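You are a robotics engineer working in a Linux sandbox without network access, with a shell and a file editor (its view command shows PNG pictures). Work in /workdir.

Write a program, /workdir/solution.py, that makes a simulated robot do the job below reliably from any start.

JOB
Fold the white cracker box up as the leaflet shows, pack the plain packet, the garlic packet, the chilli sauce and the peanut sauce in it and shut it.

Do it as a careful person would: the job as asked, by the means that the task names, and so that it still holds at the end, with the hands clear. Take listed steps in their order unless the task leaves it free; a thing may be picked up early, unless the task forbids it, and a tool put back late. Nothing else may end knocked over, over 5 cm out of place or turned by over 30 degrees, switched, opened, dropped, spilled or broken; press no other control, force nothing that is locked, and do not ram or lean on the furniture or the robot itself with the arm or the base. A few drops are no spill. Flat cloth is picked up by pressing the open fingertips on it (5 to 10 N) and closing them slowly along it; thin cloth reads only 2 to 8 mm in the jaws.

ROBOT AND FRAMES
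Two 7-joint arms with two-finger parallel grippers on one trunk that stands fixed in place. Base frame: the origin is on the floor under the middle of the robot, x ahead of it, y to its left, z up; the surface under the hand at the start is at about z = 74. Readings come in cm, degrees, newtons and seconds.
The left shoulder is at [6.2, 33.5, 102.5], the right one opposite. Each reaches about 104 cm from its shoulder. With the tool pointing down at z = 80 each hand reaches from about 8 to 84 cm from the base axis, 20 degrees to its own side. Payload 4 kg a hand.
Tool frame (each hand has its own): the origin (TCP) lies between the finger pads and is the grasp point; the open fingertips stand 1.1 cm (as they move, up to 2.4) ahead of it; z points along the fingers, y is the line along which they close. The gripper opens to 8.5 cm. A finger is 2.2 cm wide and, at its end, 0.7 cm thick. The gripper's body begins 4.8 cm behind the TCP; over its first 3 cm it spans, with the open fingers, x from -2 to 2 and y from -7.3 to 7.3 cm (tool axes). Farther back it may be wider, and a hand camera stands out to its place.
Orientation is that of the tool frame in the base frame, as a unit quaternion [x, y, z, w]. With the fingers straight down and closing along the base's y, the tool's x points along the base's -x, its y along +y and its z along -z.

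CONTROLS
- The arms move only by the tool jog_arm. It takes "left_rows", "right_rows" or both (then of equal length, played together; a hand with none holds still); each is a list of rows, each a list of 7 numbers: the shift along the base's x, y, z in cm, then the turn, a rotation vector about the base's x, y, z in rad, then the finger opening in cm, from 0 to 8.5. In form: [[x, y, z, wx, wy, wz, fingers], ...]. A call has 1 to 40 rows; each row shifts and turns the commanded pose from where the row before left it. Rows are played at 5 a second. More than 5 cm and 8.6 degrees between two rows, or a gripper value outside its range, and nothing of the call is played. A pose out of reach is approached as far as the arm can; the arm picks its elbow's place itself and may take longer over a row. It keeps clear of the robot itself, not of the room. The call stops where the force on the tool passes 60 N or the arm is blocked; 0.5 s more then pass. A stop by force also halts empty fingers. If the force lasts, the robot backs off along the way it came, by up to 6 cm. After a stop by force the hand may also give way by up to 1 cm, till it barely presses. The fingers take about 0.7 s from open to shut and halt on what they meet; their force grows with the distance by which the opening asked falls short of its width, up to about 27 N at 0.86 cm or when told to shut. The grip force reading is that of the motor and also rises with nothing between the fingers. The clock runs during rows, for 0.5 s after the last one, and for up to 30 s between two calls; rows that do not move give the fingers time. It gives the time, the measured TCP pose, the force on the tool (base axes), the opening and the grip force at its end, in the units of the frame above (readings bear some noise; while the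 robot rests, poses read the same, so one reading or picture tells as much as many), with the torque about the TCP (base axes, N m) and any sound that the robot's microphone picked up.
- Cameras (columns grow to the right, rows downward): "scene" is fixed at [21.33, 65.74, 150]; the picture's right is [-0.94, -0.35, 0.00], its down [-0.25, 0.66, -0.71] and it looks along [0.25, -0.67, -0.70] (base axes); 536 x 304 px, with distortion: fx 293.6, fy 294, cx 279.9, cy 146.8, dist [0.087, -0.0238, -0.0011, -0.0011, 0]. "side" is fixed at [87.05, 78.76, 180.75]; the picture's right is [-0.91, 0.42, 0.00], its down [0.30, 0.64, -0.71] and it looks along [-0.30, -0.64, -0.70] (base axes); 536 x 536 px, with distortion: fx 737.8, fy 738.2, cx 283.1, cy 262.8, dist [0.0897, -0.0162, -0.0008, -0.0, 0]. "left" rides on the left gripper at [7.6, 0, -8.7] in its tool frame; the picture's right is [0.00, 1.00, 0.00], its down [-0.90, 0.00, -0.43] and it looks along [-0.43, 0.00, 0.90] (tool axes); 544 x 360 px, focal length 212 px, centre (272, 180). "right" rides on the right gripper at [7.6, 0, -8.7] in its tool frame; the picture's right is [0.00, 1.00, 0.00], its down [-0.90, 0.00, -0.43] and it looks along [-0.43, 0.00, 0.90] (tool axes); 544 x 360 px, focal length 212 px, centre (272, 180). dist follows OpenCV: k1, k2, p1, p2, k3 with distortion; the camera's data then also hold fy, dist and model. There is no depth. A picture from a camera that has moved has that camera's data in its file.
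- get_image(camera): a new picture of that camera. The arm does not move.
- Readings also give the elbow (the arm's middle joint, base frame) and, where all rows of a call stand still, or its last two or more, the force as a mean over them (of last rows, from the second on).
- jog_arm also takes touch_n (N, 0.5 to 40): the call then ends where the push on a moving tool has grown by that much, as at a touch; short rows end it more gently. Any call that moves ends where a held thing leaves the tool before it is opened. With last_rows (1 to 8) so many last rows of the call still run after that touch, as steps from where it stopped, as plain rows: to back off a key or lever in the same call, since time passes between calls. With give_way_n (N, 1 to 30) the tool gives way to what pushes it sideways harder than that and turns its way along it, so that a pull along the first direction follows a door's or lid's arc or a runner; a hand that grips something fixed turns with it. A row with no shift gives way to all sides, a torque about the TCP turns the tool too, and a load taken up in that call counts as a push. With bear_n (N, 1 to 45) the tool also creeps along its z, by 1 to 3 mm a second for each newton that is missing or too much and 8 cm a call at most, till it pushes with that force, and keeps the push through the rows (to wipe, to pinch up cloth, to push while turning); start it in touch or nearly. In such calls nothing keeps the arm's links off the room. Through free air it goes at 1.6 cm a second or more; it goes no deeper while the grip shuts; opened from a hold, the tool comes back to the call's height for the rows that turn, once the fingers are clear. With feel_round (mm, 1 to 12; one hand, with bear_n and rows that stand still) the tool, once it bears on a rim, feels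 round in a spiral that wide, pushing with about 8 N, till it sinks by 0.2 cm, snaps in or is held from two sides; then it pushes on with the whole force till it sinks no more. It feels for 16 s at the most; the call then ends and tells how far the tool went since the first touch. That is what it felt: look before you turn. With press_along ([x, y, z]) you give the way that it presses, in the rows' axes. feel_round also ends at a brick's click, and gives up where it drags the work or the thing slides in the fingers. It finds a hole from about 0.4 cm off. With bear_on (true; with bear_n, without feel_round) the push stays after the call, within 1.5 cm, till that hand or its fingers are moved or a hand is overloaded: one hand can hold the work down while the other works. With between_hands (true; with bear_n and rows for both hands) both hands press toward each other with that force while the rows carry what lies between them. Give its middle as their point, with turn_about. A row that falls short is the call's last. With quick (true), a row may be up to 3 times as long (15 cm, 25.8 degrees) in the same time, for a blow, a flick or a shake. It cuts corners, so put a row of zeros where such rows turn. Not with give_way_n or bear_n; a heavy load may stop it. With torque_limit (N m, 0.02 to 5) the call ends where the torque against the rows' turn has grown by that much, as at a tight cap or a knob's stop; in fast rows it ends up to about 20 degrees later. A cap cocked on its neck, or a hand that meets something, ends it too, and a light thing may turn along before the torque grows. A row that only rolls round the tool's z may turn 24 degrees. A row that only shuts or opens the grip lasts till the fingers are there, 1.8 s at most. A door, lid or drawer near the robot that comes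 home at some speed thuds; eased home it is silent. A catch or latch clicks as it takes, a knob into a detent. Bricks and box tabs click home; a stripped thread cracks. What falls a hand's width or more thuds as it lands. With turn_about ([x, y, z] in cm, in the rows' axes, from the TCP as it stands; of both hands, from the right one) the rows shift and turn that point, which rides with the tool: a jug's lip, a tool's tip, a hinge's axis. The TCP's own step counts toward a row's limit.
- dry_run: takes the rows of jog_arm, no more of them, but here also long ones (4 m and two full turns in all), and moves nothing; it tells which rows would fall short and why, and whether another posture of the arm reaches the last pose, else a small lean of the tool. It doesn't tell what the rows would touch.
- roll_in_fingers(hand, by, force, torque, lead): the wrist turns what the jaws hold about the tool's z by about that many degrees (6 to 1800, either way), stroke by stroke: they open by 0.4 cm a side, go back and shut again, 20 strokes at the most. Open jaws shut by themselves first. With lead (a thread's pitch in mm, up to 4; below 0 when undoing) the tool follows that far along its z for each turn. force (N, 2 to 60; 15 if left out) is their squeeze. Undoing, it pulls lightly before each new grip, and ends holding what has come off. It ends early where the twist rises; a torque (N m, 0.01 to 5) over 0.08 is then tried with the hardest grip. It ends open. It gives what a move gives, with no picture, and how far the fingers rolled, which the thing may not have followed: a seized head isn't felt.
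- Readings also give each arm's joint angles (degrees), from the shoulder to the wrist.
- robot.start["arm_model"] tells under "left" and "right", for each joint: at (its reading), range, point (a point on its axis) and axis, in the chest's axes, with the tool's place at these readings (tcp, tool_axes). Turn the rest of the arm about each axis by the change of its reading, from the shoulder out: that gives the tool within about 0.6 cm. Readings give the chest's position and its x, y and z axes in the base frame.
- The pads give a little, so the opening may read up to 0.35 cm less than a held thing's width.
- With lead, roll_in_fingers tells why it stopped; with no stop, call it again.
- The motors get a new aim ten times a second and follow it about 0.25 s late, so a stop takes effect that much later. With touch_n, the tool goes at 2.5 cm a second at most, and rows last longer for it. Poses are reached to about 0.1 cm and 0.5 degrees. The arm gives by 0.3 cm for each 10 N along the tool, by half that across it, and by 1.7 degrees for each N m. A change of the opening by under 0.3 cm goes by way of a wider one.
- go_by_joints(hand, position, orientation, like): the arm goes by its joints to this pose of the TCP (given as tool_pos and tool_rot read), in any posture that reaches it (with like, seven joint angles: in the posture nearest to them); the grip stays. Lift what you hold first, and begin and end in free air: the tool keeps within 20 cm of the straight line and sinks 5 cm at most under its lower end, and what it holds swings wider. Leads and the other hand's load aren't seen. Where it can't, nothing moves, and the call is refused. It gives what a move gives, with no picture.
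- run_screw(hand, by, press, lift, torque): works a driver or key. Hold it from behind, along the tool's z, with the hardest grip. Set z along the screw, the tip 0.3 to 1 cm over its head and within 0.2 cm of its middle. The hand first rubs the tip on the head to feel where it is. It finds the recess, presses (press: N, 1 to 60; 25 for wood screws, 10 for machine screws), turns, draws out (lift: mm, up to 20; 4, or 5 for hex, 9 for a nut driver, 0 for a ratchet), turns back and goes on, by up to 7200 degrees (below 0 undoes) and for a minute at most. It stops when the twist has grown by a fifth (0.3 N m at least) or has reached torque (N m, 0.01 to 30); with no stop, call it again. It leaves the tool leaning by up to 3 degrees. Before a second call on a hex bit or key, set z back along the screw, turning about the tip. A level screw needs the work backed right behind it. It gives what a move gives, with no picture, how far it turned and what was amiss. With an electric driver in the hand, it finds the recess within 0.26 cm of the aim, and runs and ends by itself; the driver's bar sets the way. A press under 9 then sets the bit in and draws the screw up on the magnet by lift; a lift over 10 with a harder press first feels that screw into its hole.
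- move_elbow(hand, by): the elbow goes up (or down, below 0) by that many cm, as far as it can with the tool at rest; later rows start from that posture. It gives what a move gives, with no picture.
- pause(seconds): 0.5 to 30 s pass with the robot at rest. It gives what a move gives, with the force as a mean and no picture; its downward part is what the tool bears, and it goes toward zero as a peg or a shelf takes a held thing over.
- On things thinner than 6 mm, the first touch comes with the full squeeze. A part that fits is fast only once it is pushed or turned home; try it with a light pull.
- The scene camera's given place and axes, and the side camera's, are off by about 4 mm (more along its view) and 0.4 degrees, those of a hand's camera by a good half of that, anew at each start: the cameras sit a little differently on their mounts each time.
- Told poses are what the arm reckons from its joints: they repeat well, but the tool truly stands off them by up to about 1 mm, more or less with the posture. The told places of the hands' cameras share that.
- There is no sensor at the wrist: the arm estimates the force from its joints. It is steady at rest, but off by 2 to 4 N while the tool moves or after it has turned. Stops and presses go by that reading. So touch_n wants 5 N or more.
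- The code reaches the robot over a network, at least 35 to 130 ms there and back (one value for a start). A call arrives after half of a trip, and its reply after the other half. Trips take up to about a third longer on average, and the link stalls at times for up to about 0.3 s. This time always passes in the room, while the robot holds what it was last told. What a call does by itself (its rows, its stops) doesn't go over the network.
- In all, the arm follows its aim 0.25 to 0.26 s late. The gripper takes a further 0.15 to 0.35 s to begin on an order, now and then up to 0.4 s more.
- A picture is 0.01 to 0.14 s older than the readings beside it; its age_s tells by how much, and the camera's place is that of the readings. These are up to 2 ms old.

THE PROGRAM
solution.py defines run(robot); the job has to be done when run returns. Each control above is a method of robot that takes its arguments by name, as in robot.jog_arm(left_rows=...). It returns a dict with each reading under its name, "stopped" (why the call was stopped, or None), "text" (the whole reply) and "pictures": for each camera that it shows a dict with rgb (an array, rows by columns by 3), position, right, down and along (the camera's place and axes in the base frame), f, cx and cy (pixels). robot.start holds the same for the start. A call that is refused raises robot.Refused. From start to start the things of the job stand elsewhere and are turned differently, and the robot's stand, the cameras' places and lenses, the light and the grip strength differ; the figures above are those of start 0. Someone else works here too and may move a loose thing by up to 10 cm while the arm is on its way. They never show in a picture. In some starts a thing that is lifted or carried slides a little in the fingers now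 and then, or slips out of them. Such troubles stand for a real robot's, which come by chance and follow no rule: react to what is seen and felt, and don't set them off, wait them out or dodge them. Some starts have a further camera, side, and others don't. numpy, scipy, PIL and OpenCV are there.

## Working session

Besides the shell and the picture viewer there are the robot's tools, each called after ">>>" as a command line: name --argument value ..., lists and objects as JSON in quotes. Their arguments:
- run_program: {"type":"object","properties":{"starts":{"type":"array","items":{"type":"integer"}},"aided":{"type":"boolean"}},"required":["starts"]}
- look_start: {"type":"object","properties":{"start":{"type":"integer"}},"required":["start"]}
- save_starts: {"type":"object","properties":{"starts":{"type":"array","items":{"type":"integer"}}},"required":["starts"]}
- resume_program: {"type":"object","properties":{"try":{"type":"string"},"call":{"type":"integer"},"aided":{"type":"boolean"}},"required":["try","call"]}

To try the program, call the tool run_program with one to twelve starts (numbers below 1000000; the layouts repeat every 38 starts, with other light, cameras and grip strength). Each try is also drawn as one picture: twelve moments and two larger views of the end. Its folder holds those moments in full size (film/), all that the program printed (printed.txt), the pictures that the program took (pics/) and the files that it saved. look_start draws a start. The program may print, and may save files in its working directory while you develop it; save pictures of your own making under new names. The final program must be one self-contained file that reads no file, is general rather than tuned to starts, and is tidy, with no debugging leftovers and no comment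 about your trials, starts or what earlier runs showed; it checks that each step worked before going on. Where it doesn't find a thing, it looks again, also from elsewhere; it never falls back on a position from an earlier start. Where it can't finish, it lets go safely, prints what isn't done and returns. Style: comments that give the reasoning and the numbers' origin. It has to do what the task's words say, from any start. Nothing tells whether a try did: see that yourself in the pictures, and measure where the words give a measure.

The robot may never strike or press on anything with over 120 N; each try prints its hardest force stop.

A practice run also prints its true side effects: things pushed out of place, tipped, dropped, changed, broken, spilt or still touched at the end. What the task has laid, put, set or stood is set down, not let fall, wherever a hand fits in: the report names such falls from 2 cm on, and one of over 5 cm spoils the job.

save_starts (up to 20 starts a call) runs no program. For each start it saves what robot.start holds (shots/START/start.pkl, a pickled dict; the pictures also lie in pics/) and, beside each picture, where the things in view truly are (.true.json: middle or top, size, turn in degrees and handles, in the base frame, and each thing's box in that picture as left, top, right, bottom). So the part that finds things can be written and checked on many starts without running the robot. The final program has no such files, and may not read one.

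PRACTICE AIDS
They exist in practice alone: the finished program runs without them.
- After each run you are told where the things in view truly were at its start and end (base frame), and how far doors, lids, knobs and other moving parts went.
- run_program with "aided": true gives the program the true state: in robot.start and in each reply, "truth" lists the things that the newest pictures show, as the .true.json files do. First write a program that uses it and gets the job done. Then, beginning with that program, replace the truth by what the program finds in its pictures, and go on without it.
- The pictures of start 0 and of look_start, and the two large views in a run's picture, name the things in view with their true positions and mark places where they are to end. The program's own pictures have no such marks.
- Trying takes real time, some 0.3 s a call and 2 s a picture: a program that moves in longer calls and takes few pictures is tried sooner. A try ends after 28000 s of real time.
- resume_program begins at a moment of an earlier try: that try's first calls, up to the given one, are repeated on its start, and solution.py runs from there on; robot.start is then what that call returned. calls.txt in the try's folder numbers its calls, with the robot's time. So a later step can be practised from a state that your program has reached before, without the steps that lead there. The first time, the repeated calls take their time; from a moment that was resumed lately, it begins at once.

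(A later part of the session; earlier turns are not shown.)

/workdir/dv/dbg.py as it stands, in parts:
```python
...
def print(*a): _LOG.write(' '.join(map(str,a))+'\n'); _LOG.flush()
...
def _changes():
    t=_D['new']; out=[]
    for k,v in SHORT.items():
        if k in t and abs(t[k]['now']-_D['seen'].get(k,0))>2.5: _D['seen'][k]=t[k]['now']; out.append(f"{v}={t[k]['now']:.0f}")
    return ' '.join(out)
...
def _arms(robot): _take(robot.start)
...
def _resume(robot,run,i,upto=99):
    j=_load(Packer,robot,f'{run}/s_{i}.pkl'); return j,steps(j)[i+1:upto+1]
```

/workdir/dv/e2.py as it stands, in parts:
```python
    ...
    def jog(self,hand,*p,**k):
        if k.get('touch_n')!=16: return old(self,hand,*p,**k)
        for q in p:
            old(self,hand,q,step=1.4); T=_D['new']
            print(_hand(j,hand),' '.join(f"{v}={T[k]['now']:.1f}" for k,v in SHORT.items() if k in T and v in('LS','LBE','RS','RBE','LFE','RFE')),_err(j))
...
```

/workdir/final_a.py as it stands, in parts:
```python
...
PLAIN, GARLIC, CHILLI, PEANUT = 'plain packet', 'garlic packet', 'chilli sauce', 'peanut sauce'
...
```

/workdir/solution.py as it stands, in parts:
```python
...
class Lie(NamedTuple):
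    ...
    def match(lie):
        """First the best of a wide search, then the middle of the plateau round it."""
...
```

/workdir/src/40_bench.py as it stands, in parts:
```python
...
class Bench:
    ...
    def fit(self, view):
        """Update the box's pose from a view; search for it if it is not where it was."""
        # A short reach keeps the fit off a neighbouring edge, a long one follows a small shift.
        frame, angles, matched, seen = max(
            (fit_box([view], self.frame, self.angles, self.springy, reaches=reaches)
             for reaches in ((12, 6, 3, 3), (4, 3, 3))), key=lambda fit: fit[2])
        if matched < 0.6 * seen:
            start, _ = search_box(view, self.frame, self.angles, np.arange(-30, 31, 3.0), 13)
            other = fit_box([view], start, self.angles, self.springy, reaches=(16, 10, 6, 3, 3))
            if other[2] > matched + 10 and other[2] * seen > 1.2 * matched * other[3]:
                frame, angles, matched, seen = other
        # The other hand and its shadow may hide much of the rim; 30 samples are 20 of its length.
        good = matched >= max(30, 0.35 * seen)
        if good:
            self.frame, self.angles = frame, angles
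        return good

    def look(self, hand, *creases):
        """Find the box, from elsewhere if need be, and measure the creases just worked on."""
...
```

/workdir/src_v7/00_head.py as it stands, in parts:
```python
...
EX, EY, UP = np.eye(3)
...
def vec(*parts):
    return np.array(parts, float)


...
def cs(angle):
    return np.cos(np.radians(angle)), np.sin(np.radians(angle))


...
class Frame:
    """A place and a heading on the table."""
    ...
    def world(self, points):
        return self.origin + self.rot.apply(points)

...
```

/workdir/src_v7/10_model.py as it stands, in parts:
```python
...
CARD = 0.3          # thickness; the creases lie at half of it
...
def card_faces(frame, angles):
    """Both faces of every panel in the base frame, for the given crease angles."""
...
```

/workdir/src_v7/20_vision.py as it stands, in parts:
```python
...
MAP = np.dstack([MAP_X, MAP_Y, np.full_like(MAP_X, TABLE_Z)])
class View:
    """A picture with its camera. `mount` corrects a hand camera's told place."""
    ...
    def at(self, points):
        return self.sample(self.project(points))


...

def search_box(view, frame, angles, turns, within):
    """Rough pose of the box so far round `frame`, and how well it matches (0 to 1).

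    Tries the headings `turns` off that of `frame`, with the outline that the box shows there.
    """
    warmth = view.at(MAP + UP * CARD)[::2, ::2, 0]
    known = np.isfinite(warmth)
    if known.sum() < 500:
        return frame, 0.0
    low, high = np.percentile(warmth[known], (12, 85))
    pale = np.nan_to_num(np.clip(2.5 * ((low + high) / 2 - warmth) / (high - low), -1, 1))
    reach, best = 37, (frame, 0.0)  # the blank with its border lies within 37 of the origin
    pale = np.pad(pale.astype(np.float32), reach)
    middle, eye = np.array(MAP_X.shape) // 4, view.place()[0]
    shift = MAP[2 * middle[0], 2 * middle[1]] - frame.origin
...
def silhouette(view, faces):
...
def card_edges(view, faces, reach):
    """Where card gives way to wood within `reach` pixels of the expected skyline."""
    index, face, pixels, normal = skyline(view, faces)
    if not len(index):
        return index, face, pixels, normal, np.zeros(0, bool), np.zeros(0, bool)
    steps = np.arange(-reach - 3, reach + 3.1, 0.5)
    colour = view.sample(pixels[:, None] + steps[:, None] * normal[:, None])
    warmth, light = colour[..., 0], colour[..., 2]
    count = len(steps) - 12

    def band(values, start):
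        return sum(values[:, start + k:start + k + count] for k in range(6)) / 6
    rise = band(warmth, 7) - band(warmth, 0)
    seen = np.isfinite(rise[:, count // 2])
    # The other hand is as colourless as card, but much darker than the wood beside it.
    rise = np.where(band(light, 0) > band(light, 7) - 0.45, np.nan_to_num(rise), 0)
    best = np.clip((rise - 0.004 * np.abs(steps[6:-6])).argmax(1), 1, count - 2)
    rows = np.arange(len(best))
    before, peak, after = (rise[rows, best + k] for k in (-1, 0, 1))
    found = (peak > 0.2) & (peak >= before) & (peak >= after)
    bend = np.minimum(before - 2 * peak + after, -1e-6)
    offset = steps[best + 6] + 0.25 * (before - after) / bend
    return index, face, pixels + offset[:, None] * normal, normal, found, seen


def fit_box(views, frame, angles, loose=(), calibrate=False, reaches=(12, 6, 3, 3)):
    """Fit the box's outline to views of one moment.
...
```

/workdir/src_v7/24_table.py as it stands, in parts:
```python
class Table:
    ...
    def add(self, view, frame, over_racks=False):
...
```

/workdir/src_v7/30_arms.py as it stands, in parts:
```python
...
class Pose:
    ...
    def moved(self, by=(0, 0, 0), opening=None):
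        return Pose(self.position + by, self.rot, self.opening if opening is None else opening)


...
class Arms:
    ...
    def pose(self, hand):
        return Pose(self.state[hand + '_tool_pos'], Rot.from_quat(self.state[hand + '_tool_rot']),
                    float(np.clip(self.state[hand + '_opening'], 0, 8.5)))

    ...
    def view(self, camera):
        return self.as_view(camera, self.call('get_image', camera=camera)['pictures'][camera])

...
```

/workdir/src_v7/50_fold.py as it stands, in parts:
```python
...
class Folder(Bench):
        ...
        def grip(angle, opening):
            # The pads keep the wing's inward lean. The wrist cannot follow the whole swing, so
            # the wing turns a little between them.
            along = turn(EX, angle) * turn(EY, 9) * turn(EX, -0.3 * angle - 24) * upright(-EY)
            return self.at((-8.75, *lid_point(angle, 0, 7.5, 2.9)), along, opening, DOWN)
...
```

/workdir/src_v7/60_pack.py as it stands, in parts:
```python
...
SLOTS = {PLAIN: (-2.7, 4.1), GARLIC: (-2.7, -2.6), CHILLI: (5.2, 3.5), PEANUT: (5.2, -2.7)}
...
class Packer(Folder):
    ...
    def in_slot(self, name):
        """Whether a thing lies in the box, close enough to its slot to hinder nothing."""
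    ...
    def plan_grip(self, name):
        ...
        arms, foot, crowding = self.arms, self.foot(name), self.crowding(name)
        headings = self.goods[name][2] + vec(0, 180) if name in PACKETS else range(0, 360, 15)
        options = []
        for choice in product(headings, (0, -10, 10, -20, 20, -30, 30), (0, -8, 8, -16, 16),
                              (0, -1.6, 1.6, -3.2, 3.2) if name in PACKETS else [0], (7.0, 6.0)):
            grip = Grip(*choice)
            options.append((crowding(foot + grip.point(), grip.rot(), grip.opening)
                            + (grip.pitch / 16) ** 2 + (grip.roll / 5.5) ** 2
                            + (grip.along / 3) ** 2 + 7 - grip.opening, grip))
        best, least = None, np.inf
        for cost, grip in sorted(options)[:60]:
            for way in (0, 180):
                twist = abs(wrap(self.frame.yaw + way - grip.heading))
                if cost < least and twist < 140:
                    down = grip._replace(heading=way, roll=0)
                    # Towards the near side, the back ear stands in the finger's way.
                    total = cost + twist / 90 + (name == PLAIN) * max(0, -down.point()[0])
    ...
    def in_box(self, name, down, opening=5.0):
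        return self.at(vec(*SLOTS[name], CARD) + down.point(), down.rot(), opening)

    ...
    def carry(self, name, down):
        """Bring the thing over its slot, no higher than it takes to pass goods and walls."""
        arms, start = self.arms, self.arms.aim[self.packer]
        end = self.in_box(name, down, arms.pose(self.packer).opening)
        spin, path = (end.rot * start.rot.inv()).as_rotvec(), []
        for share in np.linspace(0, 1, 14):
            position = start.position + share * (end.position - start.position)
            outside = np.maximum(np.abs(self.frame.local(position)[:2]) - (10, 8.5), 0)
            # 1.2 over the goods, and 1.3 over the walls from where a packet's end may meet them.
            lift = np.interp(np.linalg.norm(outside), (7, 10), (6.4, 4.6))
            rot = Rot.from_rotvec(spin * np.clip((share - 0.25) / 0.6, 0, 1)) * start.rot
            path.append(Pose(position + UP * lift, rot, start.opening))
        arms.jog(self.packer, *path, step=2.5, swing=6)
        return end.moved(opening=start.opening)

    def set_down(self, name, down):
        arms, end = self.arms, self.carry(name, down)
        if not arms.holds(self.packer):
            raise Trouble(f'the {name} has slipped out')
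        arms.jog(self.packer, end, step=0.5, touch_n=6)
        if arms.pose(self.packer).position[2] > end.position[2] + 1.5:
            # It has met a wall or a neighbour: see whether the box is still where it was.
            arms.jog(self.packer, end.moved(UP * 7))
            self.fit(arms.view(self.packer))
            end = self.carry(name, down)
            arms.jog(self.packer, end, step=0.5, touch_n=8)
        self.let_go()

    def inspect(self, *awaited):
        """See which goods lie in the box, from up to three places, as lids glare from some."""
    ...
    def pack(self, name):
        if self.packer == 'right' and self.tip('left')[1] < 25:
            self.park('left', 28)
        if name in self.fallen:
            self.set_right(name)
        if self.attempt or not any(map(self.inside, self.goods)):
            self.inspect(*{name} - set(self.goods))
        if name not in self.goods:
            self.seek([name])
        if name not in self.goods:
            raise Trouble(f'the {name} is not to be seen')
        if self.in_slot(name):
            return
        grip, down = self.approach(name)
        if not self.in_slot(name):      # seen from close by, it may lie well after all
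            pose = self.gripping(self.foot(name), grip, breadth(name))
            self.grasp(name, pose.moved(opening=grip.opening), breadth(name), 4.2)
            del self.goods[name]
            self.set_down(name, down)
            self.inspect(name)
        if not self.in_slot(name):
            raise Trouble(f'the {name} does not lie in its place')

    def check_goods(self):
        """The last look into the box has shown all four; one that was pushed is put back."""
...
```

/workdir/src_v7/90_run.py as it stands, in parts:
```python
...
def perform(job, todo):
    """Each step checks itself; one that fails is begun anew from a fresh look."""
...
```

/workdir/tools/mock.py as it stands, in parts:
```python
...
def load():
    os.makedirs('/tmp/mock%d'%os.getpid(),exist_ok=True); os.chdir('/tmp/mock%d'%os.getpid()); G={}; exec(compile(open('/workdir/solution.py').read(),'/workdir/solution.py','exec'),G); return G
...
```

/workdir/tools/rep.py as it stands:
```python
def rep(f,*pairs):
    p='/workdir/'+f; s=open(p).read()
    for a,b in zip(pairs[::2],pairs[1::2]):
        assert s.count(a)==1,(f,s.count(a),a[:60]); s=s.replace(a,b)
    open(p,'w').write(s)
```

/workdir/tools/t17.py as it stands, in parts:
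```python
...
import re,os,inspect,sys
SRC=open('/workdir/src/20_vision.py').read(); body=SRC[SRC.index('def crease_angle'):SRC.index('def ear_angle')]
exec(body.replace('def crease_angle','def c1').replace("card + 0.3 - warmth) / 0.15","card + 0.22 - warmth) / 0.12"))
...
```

View /tmp/a.png

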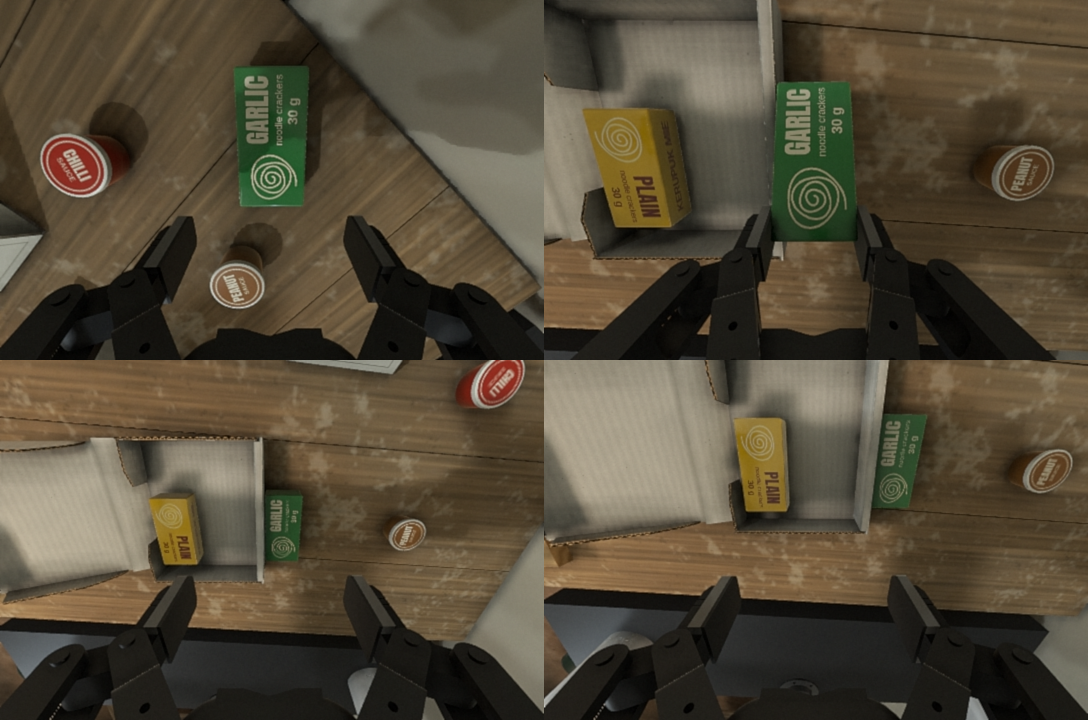

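```bash
cd /workdir && export OMP_NUM_THREADS=1 OPENBLAS_NUM_THREADS=1 && cat > tools/t31.py <<'E'
import pickle,sys,glob,numpy as np,cv2,time
exec(''.join(open(f).read() for f in sorted(glob.glob('/workdir/src/*.py'))))
np.set_printoptions(precision=1,suppress=True)
for n in (313,321,323,325,328):
    D=pickle.load(open(f'runs/108_start3184/v{n}_right.pkl','rb'))
    v=View('right',D['pic'],D['opening'],D['mount']); fr=Frame(*D['frame']); A=D['angles']; sp=D['springy']
    true=vec(44.8,1.9,4.0)
    print(n,'prior',fr.pose-true,{k:round(A[k]) for k in sp})
    for reaches in ((12,6,3,3),(4,3,3)):
        f=fit_box([v],fr,A,sp,reaches=reaches); print('   ',reaches,f[0].pose-true,f[2:])
    s,sc=search_box(v,fr,A,np.arange(-30,31,3.0),13); f=fit_box([v],s,A,sp,reaches=(16,10,6,3,3))
    print('    search',s.pose-true,round(sc,2),f[0].pose-true,f[2:])
    f=fit_box([v],Frame(*true),A,sp); print('    from truth',f[0].pose-true,f[2:])
E
python3 tools/t31.py
```

```text
313 prior [ 2.5 -8.1  0.2] {'flap': 81, 'back': 21}
    (12, 6, 3, 3) [ 2.5 -8.1  0.2] (np.int64(0), np.int64(19))
    (4, 3, 3) [ 2.5 -8.1  0.2] (np.int64(0), np.int64(19))
    search [ -2.8  -5.9 -23.8] 0.1 [ -2.9  -5.3 -23.5] (np.int64(2), np.int64(34))
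    from truth [0.1 0.2 0.2] (np.int64(9), np.int64(26))
321 prior [ 2.5 -8.1  0.2] {'flap': 81, 'back': 21}
    (12, 6, 3, 3) [ 4.1 -7.5  4. ] (np.int64(15), np.int64(136))
    (4, 3, 3) [ 4.2 -7.9  3.8] (np.int64(12), np.int64(142))
    search [ 0.2 -3.9  0.2] 0.54 [ 0.4 -4.7  0.2] (np.int64(54), np.int64(120))
    from truth [0.1 0.  0.6] (np.int64(59), np.int64(123))
323 prior [ 0.4 -4.7  0.2] {'flap': 81, 'back': 16}
    (12, 6, 3, 3) [ 0.4 -4.2  0.2] (np.int64(46), np.int64(106))
    (4, 3, 3) [ 0.4 -4.2  0.2] (np.int64(48), np.int64(106))
    search [-0.8 -4.9  0.2] 0.45 [ 0.4 -4.2  0.1] (np.int64(48), np.int64(106))
    from truth [0.1 0.1 0.7] (np.int64(42), np.int64(73))
325 prior [ 0.4 -4.2  0.2] {'flap': 81, 'back': 17}
    (12, 6, 3, 3) [ 0.4 -4.8  0.3] (np.int64(54), np.int64(129))
    (4, 3, 3) [ 0.3 -3.4  0.3] (np.int64(46), np.int64(119))
    search [ 0.2 -4.9  0.2] 0.57 [ 0.4 -4.8  0.3] (np.int64(54), np.int64(129))
    from truth [0.  0.1 0.3] (np.int64(76), np.int64(119))
328 prior [ 0.4 -4.8  0.3] {'flap': 81, 'back': 16}
    (12, 6, 3, 3) [ 0.4 -4.5  0.2] (np.int64(63), np.int64(135))
    (4, 3, 3) [ 0.3 -4.5  0.1] (np.int64(59), np.int64(135))
    search [ 0.2 -4.9  0.3] 0.59 [ 0.3 -4.4  0.1] (np.int64(61), np.int64(135))
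    from truth [-0.   0.1  0.1] (np.int64(82), np.int64(108))
```

```bash
cd /workdir && python3 - <<'E'
import glob,re,collections
st=collections.defaultdict(list)
for f in sorted(glob.glob('runs/*/log.txt')):
    n=int(f[5:8])
    if n<75: continue
    L=open(f).read().split('\n')
    if any(l.startswith('DROPS') for l in L): continue
    last=None
    for i,l in enumerate(L):
        m=re.match(r'\d+ plan_grip (\w+) \w+ ([-\d.]+),([-\d.]+),([-\d.]+),([-\d.]+),',l)
        if m: last=(m[1],float(m[3]),float(m[4]),float(m[5]))
        if re.match(r'\d+ grasp',l) and last:
            r=14; lost=False
            for k in L[i+1:i+4]:
                m=re.search(r'stopped in row (\d+).*(force on the tool|left the tool)',k)
                if m:
                    r=int(m[1]); lost='left' in m[2]; break
            key=('cup' if last[0] in('chilli','peanut') else 'pk',abs(last[3]))
            st[key].append((r,lost,f[5:-8],last))
for k,v in sorted(st.items()):
    print(k,len(v),collections.Counter((r,l) for r,l,_,_ in v).most_common())
    print('    ',[(r,f,g[1:]) for r,l,f,g in v if r<12 and not l])
E
```

```text
('cup', 0.0) 45 [((14, False), 35), ((13, False), 8), ((5, False), 1), ((12, False), 1)]
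     [(5, '100_start1391', (0.0, 0.0, 0.0))]
('pk', 0.0) 31 [((14, False), 18), ((13, False), 11), ((10, False), 1), ((11, True), 1)]
     [(10, '100_start1391', (0.0, 0.0, 0.0))]
('pk', 1.6) 15 [((14, False), 9), ((13, False), 6)]
     []
('pk', 3.2) 3 [((14, False), 2), ((6, False), 1)]
     [(6, '108_start3184', (-10.0, 0.0, -3.2))]
```

```bash
cd /workdir && grep -H "lift_front" runs/10[248]_*/log.txt runs/103*/log.txt | sed 's/runs\///; s/\/log.txt//' | cut -c1-100 | awk '{printf "%s | ", $0; if (NR%2==0) print ""}'; echo; grep -B12 -A14 "FAIL 9" runs/108_start3127/log.txt | cut -c1-150
```

```text
102_start2421:146 lift_front e(-0.1,0.0,0.1) FW=5 WT=43 IW=15 | 102_start2462:141 lift_front e(-0.2,-0.2,0.1) FW=5 WT=41 IW=15 | 
102_start2503:147 lift_front e(0.1,0.0,0.0) FW=6 WT=47 IW=14 | 102_start2544:147 lift_front e(-0.2,-0.1,0.2) FW=5 WT=41 IW=15 | 
102_start2585:158 lift_front e(-0.1,-0.1,0.1) FW=7 WT=41 IW=14 | 102_start2626:148 lift_front e(-0.1,-0.1,-0.2) FW=4 WT=44 IW=15 | 
104_start2662:149 lift_front e(-0.1,0.2,-0.2) WT=14 | 104_start2662:176 lift_front e(-0.0,0.1,-0.0) FW=14 WT=41 IW=12 | 
104_start2703:144 lift_front e(-0.1,0.0,-0.1) FW=3 WT=48 IW=14 | 104_start2744:145 lift_front e(0.2,-0.0,0.2) WT=14 | 
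104_start2744:169 lift_front e(0.2,-0.1,0.1) FW=14 WT=41 IW=12 | 104_start2785:148 lift_front e(-0.0,0.1,0.2) FW=4 WT=46 IW=14 | 
104_start2825:162 lift_front e(-0.0,-0.2,0.2) FW=4 WT=46 IW=14 | 104_start2866:148 lift_front e(0.0,0.0,-0.1) FW=3 WT=50 IW=14 | 
104_start2907:161 lift_front e(0.1,0.2,0.0) FW=5 WT=46 IW=14 | 104_start2933:141 lift_front e(0.1,0.2,0.0) FW=5 WT=45 IW=14 | 
104_start2974:146 lift_front e(-0.1,0.1,-0.1) FW=6 WT=42 IW=15 | 104_start3016:150 lift_front e(0.0,0.3,-0.1) FW=4 WT=47 IW=14 | 
104_start3057:146 lift_front e(0.2,-0.1,0.2) FW=4 WT=48 IW=14 | 104_start3079:158 lift_front e(0.1,-0.2,0.1) FW=6 WT=46 IW=14 | 
108_start3117:158 lift_front e(-0.1,-0.0,-0.1) FW=6 WT=46 IW=14 | 108_start3127:152 lift_front e(0.0,-0.1,0.2) WT=12 | 
108_start3127:178 lift_front e(0.1,-0.1,0.0) FW=13 WT=39 IW=13 | 108_start3129:146 lift_front e(0.3,0.1,-0.0) FW=4 WT=45 IW=14 | 
108_start3139:164 lift_front e(-0.0,-0.1,0.1) FW=6 WT=42 IW=14 | 108_start3146:151 lift_front e(0.2,-0.1,0.1) WT=14 | 
108_start3146:176 lift_front e(0.1,-0.1,0.3) FW=11 WT=40 IW=12 | 108_start3148:149 lift_front e(0.2,-0.0,0.1) WT=16 | 
108_start3148:175 lift_front e(0.2,0.0,0.3) FW=12 WT=43 IW=11 | 108_start3152:150 lift_front e(0.1,0.1,0.1) FW=4 WT=48 IW=14 | 
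108_start3177:150 lift_front e(0.2,0.0,0.0) FW=5 WT=45 IW=14 | 108_start3184:149 lift_front e(0.1,0.2,-0.1) FW=5 WT=44 IW=15 | 
108_start3190:149 lift_front e(-0.2,-0.0,-0.0) FW=6 WT=44 IW=14 | 103_start2421:162 lift_front e(-0.1,0.1,0.1) FW=4 WT=48 IW=14 | 
103_start2462:143 lift_front e(-0.1,-0.1,0.4) FW=5 WT=40 IW=15 | 103_start2544:147 lift_front e(-0.2,-0.1,0.2) FW=5 WT=46 IW=14 | 
103_start2626:150 lift_front e(-0.1,-0.2,0.2) FW=4 WT=47 IW=14 | 
121 pin l(0.0,3.0,0.7) F(2,-4,41) 
122 look r e(0.1,-0.1,-0.0) 117/152  
130 look r e(0.1,-0.1,-0.3) 108/144  LFE=82
  ear~ 80.0
130 == 7 fold_ear t=304 e(0.1,-0.1,-0.3) 
137 look r e(0.1,-0.1,-0.2) 89/149  RFE=82
  ear~ 80.0
137 == 8 fold_ear t=323 e(0.1,-0.1,-0.2) 
144 pin l(-0.0,2.8,0.7) F(2,8,44) 
145 look r e(0.1,-0.1,-0.1) 104/144  
152 lift_front e(0.0,-0.1,0.2) WT=12
157 look r e(0.1,-0.4,-0.2) 106/131 FW~-3 
157 FAIL 9 e(0.1,-0.4,-0.2) 
Could not raise the front wall: the front wall did not come up.
164 look l e(0.0,-0.2,0.1) 89/115  
169 pin l(0.1,2.8,0.8) F(0,7,45) 
170 look r e(0.1,-0.1,0.0) 113/145  
178 lift_front e(0.1,-0.1,0.0) FW=13 WT=39 IW=13
183 look r e(0.1,-0.2,0.0) 113/131 FW~36 FW=36 WT=19 IW=1
183 == 9 raise_front t=418 e(0.1,-0.2,0.0) 
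186 tip_front e(0.1,-0.2,-0.3) LFE=97 RFE=97 FW=91 WT=68 IW=8
190 roll_front e(0.1,-0.2,0.0) LS=90 RS=90 LFE=90 RFE=90 WT=98 IW=59
  TEXT 196 heard: click, click
197 seat_front e(0.1,-0.1,0.0) WT=94 IW=86
198 == 10 lock_front t=448 e(0.3,-0.1,0.0) 
198 best_place 46,1,-0 -> 50,-4,-0 
204 look r e(0.0,-0.2,-0.1) 123/150  
```

```bash
cd /workdir && export OMP_NUM_THREADS=1 OPENBLAS_NUM_THREADS=1 && sed -n 60,94p src/20_vision.py && python3 - <<'E'
import sys; sys.path.insert(0,'tools')
from rep import rep
rep('src/20_vision.py', """def search_box(view, frame, angles, turns, within):""", '''def unlike_card(colour):
    """Warmth, raised for the green packet: that is as cold as card, but its redness is -0.9."""
    return colour[..., 0] + 2 * np.clip(-colour[..., 1] - 0.2, 0, None)


def search_box(view, frame, angles, turns, within):''',
"""    warmth = view.at(MAP + UP * CARD)[::2, ::2, 0]
""", """    warmth = unlike_card(view.at(MAP + UP * CARD)[::2, ::2])
""",
"""    warmth, light = colour[..., 0], colour[..., 2]
    count = len(steps) - 12""", """    warmth, light = unlike_card(colour), colour[..., 2]
    count = len(steps) - 12""")
E
python3 tools/t31.py; python3 - <<'E'
import pickle,sys,glob,numpy as np,cv2,time
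exec(''.join(open(f).read() for f in sorted(glob.glob('/workdir/src/*.py'))))
np.set_printoptions(precision=2,suppress=True)
# redness of card and green over many starts
for d in sorted(glob.glob('runs/10[48]_*')):
    f=sorted(glob.glob(d+'/v*.pkl'))
    out=[]
    for x in (f[6],f[7],[y for y in f if 'scene' in y][0]):
        D=pickle.load(open(x,'rb')); v=View(D['cam'],D['pic'],D['opening'] or 0,D['mount'])
        m=silhouette(v,card_faces(Frame(*D['frame']),D['angles']))>0
        out.append(np.nanpercentile(v.colour[m][:,1],(2,50)) if m.any() else None)
    print(d[5:],*out)
E
```

```text
        flat = (pixels - self.centre) / self.focal
        return np.concatenate([flat, np.ones_like(flat[..., :1])], -1) @ self.place()[1]

    def sample(self, pixels):
        """Colours at a two-dimensional array of pixels; NaN where nothing is seen."""
        at = np.nan_to_num(pixels - 0.25, nan=-9).astype(np.float32)
        return cv2.remap(self.colour, at[..., 0], at[..., 1], cv2.INTER_LINEAR,
                         borderValue=(np.nan,) * 3)

    def at(self, points):
        return self.sample(self.project(points))


def paint(polygons):
    """Mask on the map's grid of polygons given in the base frame."""
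    mask = np.zeros(MAP_X.shape, np.uint8)
    for polygon in polygons:
        cells = (polygon[:, :2] - MAP[0, 0, :2]) / MAP_STEP
        cv2.fillConvexPoly(mask, np.round(cells[:, ::-1] * 16).astype(np.int32), 1, shift=4)
    return mask


def footprint(frame, angles):
    return paint(faces[1] for faces in card_faces(frame, angles).values())


def behind(eye, points, height=TABLE_Z):
    """Where the rays from the eye through the points meet a level plane."""
    return eye + (points - eye) * ((height - eye[2]) / (points - eye)[..., 2])[..., None]


def grown(mask, by):
    size = 2 * int(round(by / MAP_STEP)) + 1
    return cv2.dilate(mask, cv2.getStructuringElement(cv2.MORPH_ELLIPSE, (size, size)))

313 prior [ 2.5 -8.1  0.2] {'back': 21, 'flap': 81}
    (12, 6, 3, 3) [ 2.5 -8.1  0.2] (np.int64(0), np.int64(19))
    (4, 3, 3) [ 2.5 -8.1  0.2] (np.int64(0), np.int64(19))
    search [ 5.2  1.1 30.2] 0.08 [ 6.9  1.  31.8] (np.int64(2), np.int64(42))
    from truth [ 0.2 -0.1  2.6] (np.int64(9), np.int64(25))
321 prior [ 2.5 -8.1  0.2] {'back': 21, 'flap': 81}
    (12, 6, 3, 3) [ 0.5 -7.5 -1.1] (np.int64(28), np.int64(136))
    (4, 3, 3) [ 2.9 -7.9  0.3] (np.int64(6), np.int64(146))
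    search [-0.8  1.1  0.2] 0.53 [0.1 0.  0.6] (np.int64(75), np.int64(123))
    from truth [0.1 0.  0.6] (np.int64(77), np.int64(123))
323 prior [ 0.4 -4.7  0.2] {'back': 16, 'flap': 81}
    (12, 6, 3, 3) [ 0.4 -3.7  0.5] (np.int64(36), np.int64(104))
    (4, 3, 3) [ 0.5 -4.7  0.2] (np.int64(24), np.int64(108))
    search [-0.8 -1.9  0.2] 0.45 [ 0.3 -1.7  0.5] (np.int64(37), np.int64(77))
    from truth [0.1 0.1 0.6] (np.int64(63), np.int64(72))
325 prior [ 0.4 -4.2  0.2] {'back': 17, 'flap': 81}
    (12, 6, 3, 3) [ 0.3 -3.2  0.3] (np.int64(50), np.int64(119))
    (4, 3, 3) [ 0.3 -4.1  0.3] (np.int64(49), np.int64(125))
    search [ 0.2 -2.9  0.2] 0.56 [ 0.2 -2.4  0.3] (np.int64(76), np.int64(145))
    from truth [0.  0.1 0.3] (np.int64(88), np.int64(119))
328 prior [ 0.4 -4.8  0.3] {'back': 16, 'flap': 81}
    (12, 6, 3, 3) [ 0.3 -4.   0.2] (np.int64(55), np.int64(132))
    (4, 3, 3) [ 0.3 -3.9  0.1] (np.int64(52), np.int64(132))
    search [ 0.2 -1.9  3.3] 0.58 [ 0.  -0.1  2.6] (np.int64(52), np.int64(111))
    from truth [0.  0.  0.2] (np.int64(91), np.int64(108))
104_start2662 [-0.05 -0.03] [-0.05 -0.03] [-0.03 -0.01]
104_start2703 [-0.04 -0.03] [-0.04 -0.03] [-0.02 -0.01]
104_start2744 [-0.04 -0.02] [-0.04 -0.02] [-0.02 -0.  ]
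104_start2785 [-0.05 -0.03] [-0.05 -0.03] [-0.04 -0.02]
104_start2825 [-0.05 -0.03] [-0.05 -0.03] [-0.05 -0.03]
104_start2866 [-0.07 -0.05] [-0.07 -0.05] [-0.03 -0.02]
104_start2907 [-0.06 -0.03] [-0.05 -0.03] [-0.06 -0.03]
104_start2933 [-0.04 -0.02] [-0.03 -0.02] [-0.06 -0.03]
104_start2974 [-0.03 -0.01] [-0.03 -0.01] [-0.04 -0.02]
104_start3016 [-0.07 -0.04] [-0.07 -0.04] [-0.06 -0.03]
104_start3057 [-0.05 -0.03] [-0.05 -0.03] [-0.06 -0.03]
104_start3079 [-0.04 -0.02] [-0.04 -0.01] [-0.04 -0.02]
108_start3117 [-0.06 -0.05] [-0.07 -0.04] [-0.05 -0.03]
108_start3127 [-0.06 -0.04] [-0.05 -0.04] [-0.07 -0.04]
108_start3129 [-0.04 -0.03] [-0.05 -0.03] [-0.06 -0.03]
108_start3139 [-0.05 -0.02] [-0.04 -0.02] [-0.05 -0.02]
108_start3146 [-0.06 -0.04] [-0.05 -0.04] [-0.07 -0.04]
108_start3148 [-0.05 -0.02] [-0.04 -0.02] [-0.03 -0.01]
108_start3152 [-0.04 -0.02] [-0.05 -0.02] [-0.03 -0.02]
108_start3177 [-0.03 -0.01] [-0.03 -0.01] [-0.    0.02]
108_start3184 [-0.06 -0.04] [-0.06 -0.04] [-0.07 -0.04]
108_start3190 [-0.03 -0.01] [-0.03 -0.01] [-0.04 -0.02]
```

```bash
cd /workdir && export OMP_NUM_THREADS=1 OPENBLAS_NUM_THREADS=1 && cat > tools/t32.py <<'E'
import pickle,sys,glob,re,numpy as np,cv2,time
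from multiprocessing import Pool
exec(''.join(open(f).read() for f in sorted(glob.glob('/workdir/src/*.py'))))
np.set_printoptions(precision=1,suppress=True)
def truepose(T):
    b=T.get('white cracker box')
    return None if not b else vec(*b['centre'][:2],b['yaw'])
items=[]
for d in sorted(glob.glob('runs/10[48]_*')):
    for l in open(d+'/log.txt'):
        m=re.match(r'(\d+) look (\w) e\(\S+\) \d+/\d+  ',l)
        if m: items.append(f"{d}/v{int(m[1]):03d}_{dict(l='left',r='right')[m[2]]}.pkl")
rng=np.random.default_rng(1); items=list(rng.permutation(items)[:int(sys.argv[1])])
def work(a):
    i,f=a; rng=np.random.default_rng(i)
    D=pickle.load(open(f,'rb')); t=truepose(D['truth'])
    if t is None: return None
    v=View(D['cam'],D['pic'],D['opening'],D['mount']); A=D['angles']; sp=D['springy']
    ang=rng.uniform(0,360); r=rng.uniform(2,10)
    prior=Frame(*(t+(*(r*vec(*cs(ang))),rng.uniform(-10,10))))
    t0=time.process_time()
    out=[]
    for reaches in ((12,6,3,3),(4,3,3)):
        f_=fit_box([v],prior,A,sp,reaches=reaches); out.append((f_[0].pose-t,*f_[2:]))
    s,sc=search_box(v,prior,A,np.arange(-30,31,3.0),13)
    for dy in (0,-2.5,2.5):
        st=Frame(*s.world(EY*dy)[:2],s.yaw)
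        f_=fit_box([v],st,A,sp,reaches=(16,10,6,3,3)); out.append((f_[0].pose-t,*f_[2:]))
    f_=fit_box([v],Frame(*t),A,sp); out.append((f_[0].pose-t,*f_[2:]))
    return f,s.pose-t,out,time.process_time()-t0
if __name__=='__main__':
    R=[r for r in Pool(2).map(work,list(enumerate(items))) if r]
    pickle.dump(R,open('/tmp/t32.pkl','wb')); print(len(R),np.mean([r[3] for r in R]))
E
time python3 tools/t32.py 400; cat > tools/t33.py <<'E'
import pickle,numpy as np,collections
np.set_printoptions(precision=1,suppress=True)
R=pickle.load(open('/tmp/t32.pkl','rb'))
def verdict(f):
    good=f[1]>=max(30,0.35*f[2]); ok=np.abs(f[0][:2]).max()<0.9 and abs(f[0][2])<3
    return 'lost' if not good else 'ok' if ok else 'WRONG'
def pol(o,n,thr=0.6):
    b=max(o[:2],key=lambda f:f[1])
    if b[1]<thr*b[2]:
        for x in o[2:2+n]:
            if x[1]>b[1]+10 and x[1]*b[2]>1.2*b[1]*x[2]: b=x
    return b
def pol2(o,n,thr=0.6):
    b=max(o[:2],key=lambda f:f[1])
    if b[1]<thr*b[2]:
        x=max(o[2:2+n],key=lambda f:f[1]**2/max(f[2],1))
        if x[1]>b[1]+10 and x[1]*b[2]>1.2*b[1]*x[2]: b=x
    return b
for name,p in (('now',lambda o:pol(o,1)),('3',lambda o:pol(o,3)),('3b',lambda o:pol2(o,3)),('3b.7',lambda o:pol2(o,3,.7)),('truth',lambda o:o[-1])):
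    print(name,collections.Counter(verdict(p(r[2])) for r in R))
for r in R:
    if verdict(pol2(r[2],3))=='WRONG': print(r[0][5:],r[1],pol2(r[2],3),r[2][-1][1:])
E
python3 tools/t33.py | sed 's/np.int64//g' | head -40
```

```text
400 1.0329870565275003
now Counter({'ok': 395, 'WRONG': 3, 'lost': 2})
3 Counter({'ok': 397, 'lost': 2, 'WRONG': 1})
3b Counter({'ok': 395, 'WRONG': 3, 'lost': 2})
3b.7 Counter({'ok': 395, 'WRONG': 3, 'lost': 2})
truth Counter({'ok': 400})
108_start3190/v312_right.pkl [-0.5 -0.3  3.6] (array([-0.4,  1. ,  2.5]), (65), (150)) ((115), (148))
108_start3184/v328_right.pkl [-0.8 -4.9  0.7] (array([ 0.3, -2. ,  2.6]), (60), (139)) ((91), (108))
104_start2785/v314_right.pkl [-1.6 -0.6  3. ] (array([-0.1,  1.2,  2.2]), (75), (150)) ((69), (150))
real	3m37.444s
user	6m55.836s
sys	0m1.127s
```

```bash
cd /workdir && cat >> tools/t33.py <<'E'
for n in (1,3):
    print('unshoved',n,collections.Counter(verdict(pol([r[2][-1]]*2+r[2][2:5],n)) for r in R), np.mean([r[2][-1][1]<.6*r[2][-1][2] for r in R]))
E
python3 tools/t33.py | tail -2; grep -n "def plan_grip" -A22 src/60_pack.py | head -5; cat tools/mock.py | head -60
```

```text
unshoved 1 Counter({'ok': 400}) 0.075
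unshoved 3 Counter({'ok': 400}) 0.075
86:    def plan_grip(self, name):
87-        """The grip that keeps the hand clear of everything round a thing, with the least lean.
88-
89-        A lean about the closing line is kept till the thing is set down. A sideways lean is not,
90-        and it costs more, since the pads then hold the thing by its edges.
"""kinematic mock: python3 tools/mock.py STARTS..  (runs solution.py in /tmp)"""
import sys,os,pickle,copy,numpy as np,cv2
sys.path.insert(0,'/workdir/tools')
from truth import truth,start
from scipy.spatial.transform import Rotation as Rot
class Mock:
    class Refused(Exception): pass
    def __init__(s,n,G):
        s.G=G; s.n=n; s.start=start(n); s.T=truth(n); s.t=0; s.H=('left','right')
        s.K={h:G['Chain'](s.start,h) for h in s.H}; s.q={h:np.radians(s.start[h+'_joint angles']) for h in s.H}
        s.cmd={h:s.K[h].forward(s.q[h])[:2] for h in s.H}; s.g={h:8.5 for h in s.H}; s.F={h:np.zeros(3) for h in s.H}; s.calls=0; s.watch=lambda h:None; s.render=None; s.heard=''
    def reply(s,stopped=None):
        r=dict(stopped=stopped,text=s.heard,time=round(s.t,1),pictures={}); s.calls+=1
        for h in s.H:
            p,R,P,_=s.K[h].forward(s.q[h])
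            r.update({h+'_tool_pos':p,h+'_tool_rot':Rot.from_matrix(R).as_quat(),h+'_opening':s.g[h],h+'_wrist_force':s.F[h],h+'_grip_force':0,h+'_joint angles':np.degrees(s.q[h]).round(2).tolist(),h+'_elbow':P[3].round(1)})
        return r
    def track(s,h):
        K=s.K[h]; p,Rm=s.cmd[h]; q=s.q[h].copy()
        for i in range(12):
            x,R,P,A=K.forward(q); e=np.r_[(p-x)/30,Rot.from_matrix(Rm@R.T).as_rotvec()]
            if np.abs(e).max()<3e-4: break
            J=np.vstack([np.cross(A,x-P).T/30,A.T]); dq=J.T@np.linalg.solve(J@J.T+1e-4*np.eye(6),e)
            q=np.clip(q+dq*min(1,0.15/np.abs(dq).max()),K.limit[:,0],K.limit[:,1])
        s.q[h]=q; s.watch(h)
    def jog_arm(s,left_rows=None,right_rows=None,**o):
        for h,rows in(('left',left_rows),('right',right_rows)):
            if rows is None: continue
            assert 1<=len(rows)<=40; s.t+=0.2*len(rows)+0.6
            for r in rows:
                assert np.linalg.norm(r[:3])<=5 and np.degrees(np.linalg.norm(r[3:6]))<=8.6 and 0<=r[6]<=8.5,r
                p,R=s.cmd[h]; s.cmd[h]=(p+r[:3],Rot.from_rotvec(r[3:6]).as_matrix()@R); s.g[h]=r[6]; s.track(h)
            s.F[h]=np.zeros(3)
            if 'bear_n' in o:
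                d=np.array(o['press_along']); s.F[h]=-d*o['bear_n']; p,R=s.cmd[h]; s.cmd[h]=(p+d*0.6,R); s.track(h)
        return s.reply()
    def go_by_joints(s,hand,position,orientation,like):
        q0=s.q[hand]; q1=np.radians(like); s.t+=1+np.degrees(np.abs(q1-q0).max())/35
        for t in np.linspace(0,1,15): s.q[hand]=q0+(q1-q0)*t; s.watch(hand)
        s.cmd[hand]=(np.array(position),Rot.from_quat(orientation).as_matrix()); s.track(hand); return s.reply()
    def move_elbow(s,hand,by): print('MOVE_ELBOW',s.n,s.calls); return s.reply()
    def pause(s,seconds): assert .5<=seconds<=30; s.t+=seconds; return s.reply()
    def get_image(s,camera):
        c=dict(s.start['pictures'][camera])
        if camera in s.H:
            p,R,_,_=s.K[camera].forward(s.q[camera]); c.update(position=p+R@(7.6,0,-8.7),right=R@(0,1,0),down=R@(-.9033,0,-.429),along=R@(-.429,0,.9033))
        if s.render: c['rgb']=s.render(c)
        return dict(stopped=None,text='',pictures={camera:c})
def load():
    os.makedirs('/tmp/mock%d'%os.getpid(),exist_ok=True); os.chdir('/tmp/mock%d'%os.getpid()); G={}; exec(compile(open('/workdir/solution.py').read(),'/workdir/solution.py','exec'),G); return G
if __name__=='__main__':
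    for n in map(int,sys.argv[1:]):
        G=load(); m=Mock(n,G); G['run'](m); print(n,m.t,m.calls); print(open('log.txt').read())
```

```bash
cd /workdir && export OMP_NUM_THREADS=1 OPENBLAS_NUM_THREADS=1 && python3 - <<'E'
import sys; sys.path.insert(0,'tools')
from rep import rep
rep('src/40_bench.py', """            start, _ = search_box(view, self.frame, self.angles, np.arange(-30, 31, 3.0), 13)
            other = fit_box([view], start, self.angles, self.springy, reaches=(16, 10, 6, 3, 3))
            if other[2] > matched + 10 and other[2] * seen > 1.2 * matched * other[3]:
                frame, angles, matched, seen = other
""", """            rough, _ = search_box(view, self.frame, self.angles, np.arange(-30, 31, 3.0), 13)
            # With the lid's end out of sight, the search may be some way off along the box.
            for along in (0, -2.5, 2.5):
                other = fit_box([view], Frame(*rough.world(EY * along)[:2], rough.yaw),
                                self.angles, self.springy, reaches=(16, 10, 6, 3, 3))
                if other[2] > matched + 10 and other[2] * seen > 1.2 * matched * other[3]:
                    frame, angles, matched, seen = other
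""")
rep('src/60_pack.py', """        and it costs more, since the pads then hold the thing by its edges.
""", """        and it costs more, since the pads then hold the thing by its edges. A packet that is held
        off its middle may droop.
""",
"""+ (grip.along / 3) ** 2 + 7""", """+ (grip.along / 2.2) ** 2 + 7""",
'''        """Bring the thing over its slot, no higher than it takes to pass goods and walls."""
        arms, start = self.arms, self.arms.aim[self.packer]
        end = self.in_box(name, down, arms.pose(self.packer).opening)
''', '''        """Bring the thing over its slot, no higher than it takes to pass goods and walls."""
        arms, start = self.arms, self.arms.aim[self.packer]
        end = self.in_box(name, down, arms.pose(self.packer).opening)
        droop = 1.2 * abs(down.along)   # held 3.2 off its middle and tilted by 30, an end sinks 4
''',
"""            # 1.2 over the goods, and 1.3 over the walls from where a packet's end may meet them.
            lift = np.interp(np.linalg.norm(outside), (7, 10), (6.4, 4.6))
""", """            # 1.2 over the goods, and 2 over the walls from where a packet's end may meet them.
            lift = np.interp(np.linalg.norm(outside), (7, 10), (6.8, 4.6)) + droop
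""",
"""            arms.jog(self.packer, end.moved(UP * 7))
            self.fit(arms.view(self.packer))
            end = self.carry(name, down)
            arms.jog(self.packer, end, step=0.5, touch_n=8)
""", """            arms.jog(self.packer, end.moved(UP * 14))
            self.look(self.packer)
            end = self.in_box(name, down, arms.pose(self.packer).opening).moved(opening=end.opening)
            arms.jog(self.packer, end.moved(UP * 10))
            # This push is hard enough to level a packet that hangs askew.
            arms.jog(self.packer, end, step=0.5, touch_n=14)
""",
"""            self.inspect(name)
        if not self.in_slot(name):
""", """            self.inspect(name)
            if name not in self.goods:
                self.fallen[name] = self.frame.world((*SLOTS[name], 0)) * (1, 1, 0)
        if not self.in_slot(name):
""")
E
python3 tools/lint.py; cat dv/e1.py dv/e2.py dv/e4.py | head -40; grep -n "^30[0-2] " runs/108_start3184/calls.txt
```

```text
dups [] attr/method set()
unused [] long [] dbg False
def run(robot):
    _arms(robot); j,st=_resume(robot,'086_start1',19,22); _D['n']=358
    globals()['ATTEMPTS']=3
    perform(j,st); j.arms.wait(20); j.arms.view('right'); print(_changes())
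def _tr(j):
    old=Arms.jog
    def jog(self,hand,*p,**k):
        if k.get('touch_n')!=16: return old(self,hand,*p,**k)
        for q in p:
            old(self,hand,q,step=1.4); T=_D['new']
            print(_hand(j,hand),' '.join(f"{v}={T[k]['now']:.1f}" for k,v in SHORT.items() if k in T and v in('LS','LBE','RS','RBE','LFE','RFE')),_err(j))
    Arms.jog=jog
def run(robot):
    _arms(robot); j,st=_resume(robot,'088_start1279',3,8)
    globals().update(ATTEMPTS=1); _tr(j)
    perform(j,st)
def run(robot):
    _arms(robot); j,st=_resume(robot,'093_start1391',16,21)
    _drops(j,{CHILLI:-6.9,PEANUT:-8.9,GARLIC:-9.2})
    perform(j,st)
    for n in SLOTS: _show(j,n)
300:300 675.4 s jog_arm
301:301 675.5 s get_image
302:302 693.5 s go_by_joints
```

```bash
cd /workdir && cat > dv/e9.py <<'E'
def run(robot):
    _arms(robot); j,st=_resume(robot,'108_start3184',17,22)
    pg,sd,done=Packer.plan_grip,Packer.set_down,set()
    def plan(self,name):
        g,d=pg(self,name)
        if name==GARLIC and 'g' not in done:
            g,d=g._replace(along=-3.2,pitch=-10),d._replace(along=-3.2,pitch=-10); print('forced',g,d)
        return g,d
    def put(self,name,down):
        if name==GARLIC: done.add('g')
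        if name==PEANUT and name not in done:
            done.add(name); self.frame=Frame(*self.frame.world((0,-5.3,0))[:2],self.frame.yaw); print('frame shifted')
        sd(self,name,down)
    Packer.plan_grip,Packer.set_down=plan,put
    perform(j,st); print(_changes())
E
./build e9.py
```

```text
(no output)
```

>>> resume_program --try "108_start3184" --call 301 --aided true

```text
start 3184: the program ran to its end; ended at 797 s after 69 calls; force stops 0; side effects: none; picture: runs/109_start3184/film.png
truly, at the start (base frame, cm): white cracker box middle [45.7, -0.4, 74.1], turned 3.0 degrees; plain packet middle [33.5, -27.4, 75.7], turned 96.0 degrees; white cracker box inside top [45.7, -0.2, 74.3], turned 3.0 degrees; garlic packet middle [52.8, -41.5, 75.7], turned -48.0 degrees; chilli sauce middle [62.3, -30.4, 75.7], turned 153.0 degrees; peanut sauce middle [46.5, -30.2, 75.7], turned -31.0 degrees; white cracker box left side middle [33.7, -1.0, 74.1], turned to 0.0 degrees (shut 90.0, open 0.0); white cracker box left back ear middle [33.1, 9.5, 74.1], turned to 0.0 degrees (shut 90.0, open 0.0); white cracker box back wall middle [45.1, 10.2, 74.1], turned to -0.0 degrees (shut 90.0, open 0.0); white cracker box left lid wing middle [33.5, 19.9, 74.1], turned to 0.0 degrees (shut 90.0, open 0.0); white cracker box left front ear middle [34.3, -11.8, 74.1], turned to -0.0 degrees (shut 90.0, open 0.0); white cracker box lid middle [44.6, 20.2, 74.1], turned to 0.0 degrees (shut 90.0, open 0.0); white cracker box front wall middle [46.3, -10.9, 74.1], turned to -0.0 degrees (shut 90.0, open 0.0); white cracker box wall top middle [46.5, -13.7, 74.1], turned to -0.0 degrees (shut 90.0, open 0.0); white cracker box right side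 middle [57.8, 0.3, 74.1], turned to 0.0 degrees (shut 90.0, open 0.0); white cracker box right back ear middle [57.2, 10.8, 74.1], turned to 0.0 degrees (shut 90.0, open 0.0)
truly, at the end (base frame, cm): white cracker box middle [45.9, 5.0, 74.1], turned -1.0 degrees; plain packet middle [43.6, 9.2, 76.0], turned 179.0 degrees; white cracker box inside top [45.9, 5.1, 74.3], turned -1.0 degrees; garlic packet middle [43.2, 0.2, 76.0], turned -1.0 degrees; chilli sauce middle [62.3, -30.4, 75.7], turned 153.0 degrees; peanut sauce middle [44.6, -27.4, 75.7], turned 2.0 degrees; white cracker box wall top middle [45.8, -2.9, 79.0], turned to 88.7 degrees (shut 90.0, open 0.0); white cracker box lid flap middle [46.3, 30.6, 84.8], turned to 83.9 degrees (shut 90.0, open 0.0); white cracker box inner wall middle [45.8, -2.5, 76.6], turned to 90.4 degrees (shut 90.0, open 0.0); white cracker box front wall middle [45.8, -3.2, 76.6], turned to 89.4 degrees (shut 90.0, open 0.0); white cracker box left front ear middle [39.0, -2.8, 76.6], turned to 89.6 degrees (shut 90.0, open 0.0); white cracker box right front ear middle [52.5, -3.0, 76.6], turned to 89.6 degrees (shut 90.0, open 0.0); white cracker box left side middle [36.3, 5.1, 76.6], turned to 89.9 degrees (shut 90.0, open 0.0); white cracker box left lid wing middle [37.3, 24.0, 81.4], turned to 99.3 degrees (shut 90.0, open 0.0); white cracker box right side middle [55.6, 4.8, 76.6], turned to 89.9 degrees (shut 90.0, open 0.0); white cracker box lid middle [46.2, 24.3, 79.6], turned to -1.4 degrees (shut 90.0, open 0.0)
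truly, parts that move: white cracker box left side turns from 90 (shut) to 0 (open) degrees: 0 at the start, 0 to 161.4 on the way, 89.9 at the end; white cracker box left back ear turns from 90 (shut) to 0 (open) degrees: 0 at the start, -78.9 to 152.2 on the way, 87.5 at the end; white cracker box back wall turns from 90 (shut) to 0 (open) degrees: -0 at the start, -0.2 to 25.3 on the way, 25.3 at the end; white cracker box left lid wing turns from 90 (shut) to 0 (open) degrees: 0 at the start, 0 to 172 on the way, 99.3 at the end; white cracker box left front ear turns from 90 (shut) to 0 (open) degrees: -0 at the start, -78.9 to 146.4 on the way, 89.6 at the end; white cracker box lid turns from 90 (shut) to 0 (open) degrees: 0 at the start, -4.3 to 0.3 on the way, -1.4 at the end; white cracker box front wall turns from 90 (shut) to 0 (open) degrees: -0 at the start, -0 to 90.7 on the way, 89.4 at the end; white cracker box wall top turns from 90 (shut) to 0 (open) degrees: -0 at the start, -0 to 98.2 on the way, 88.7 at the end
```

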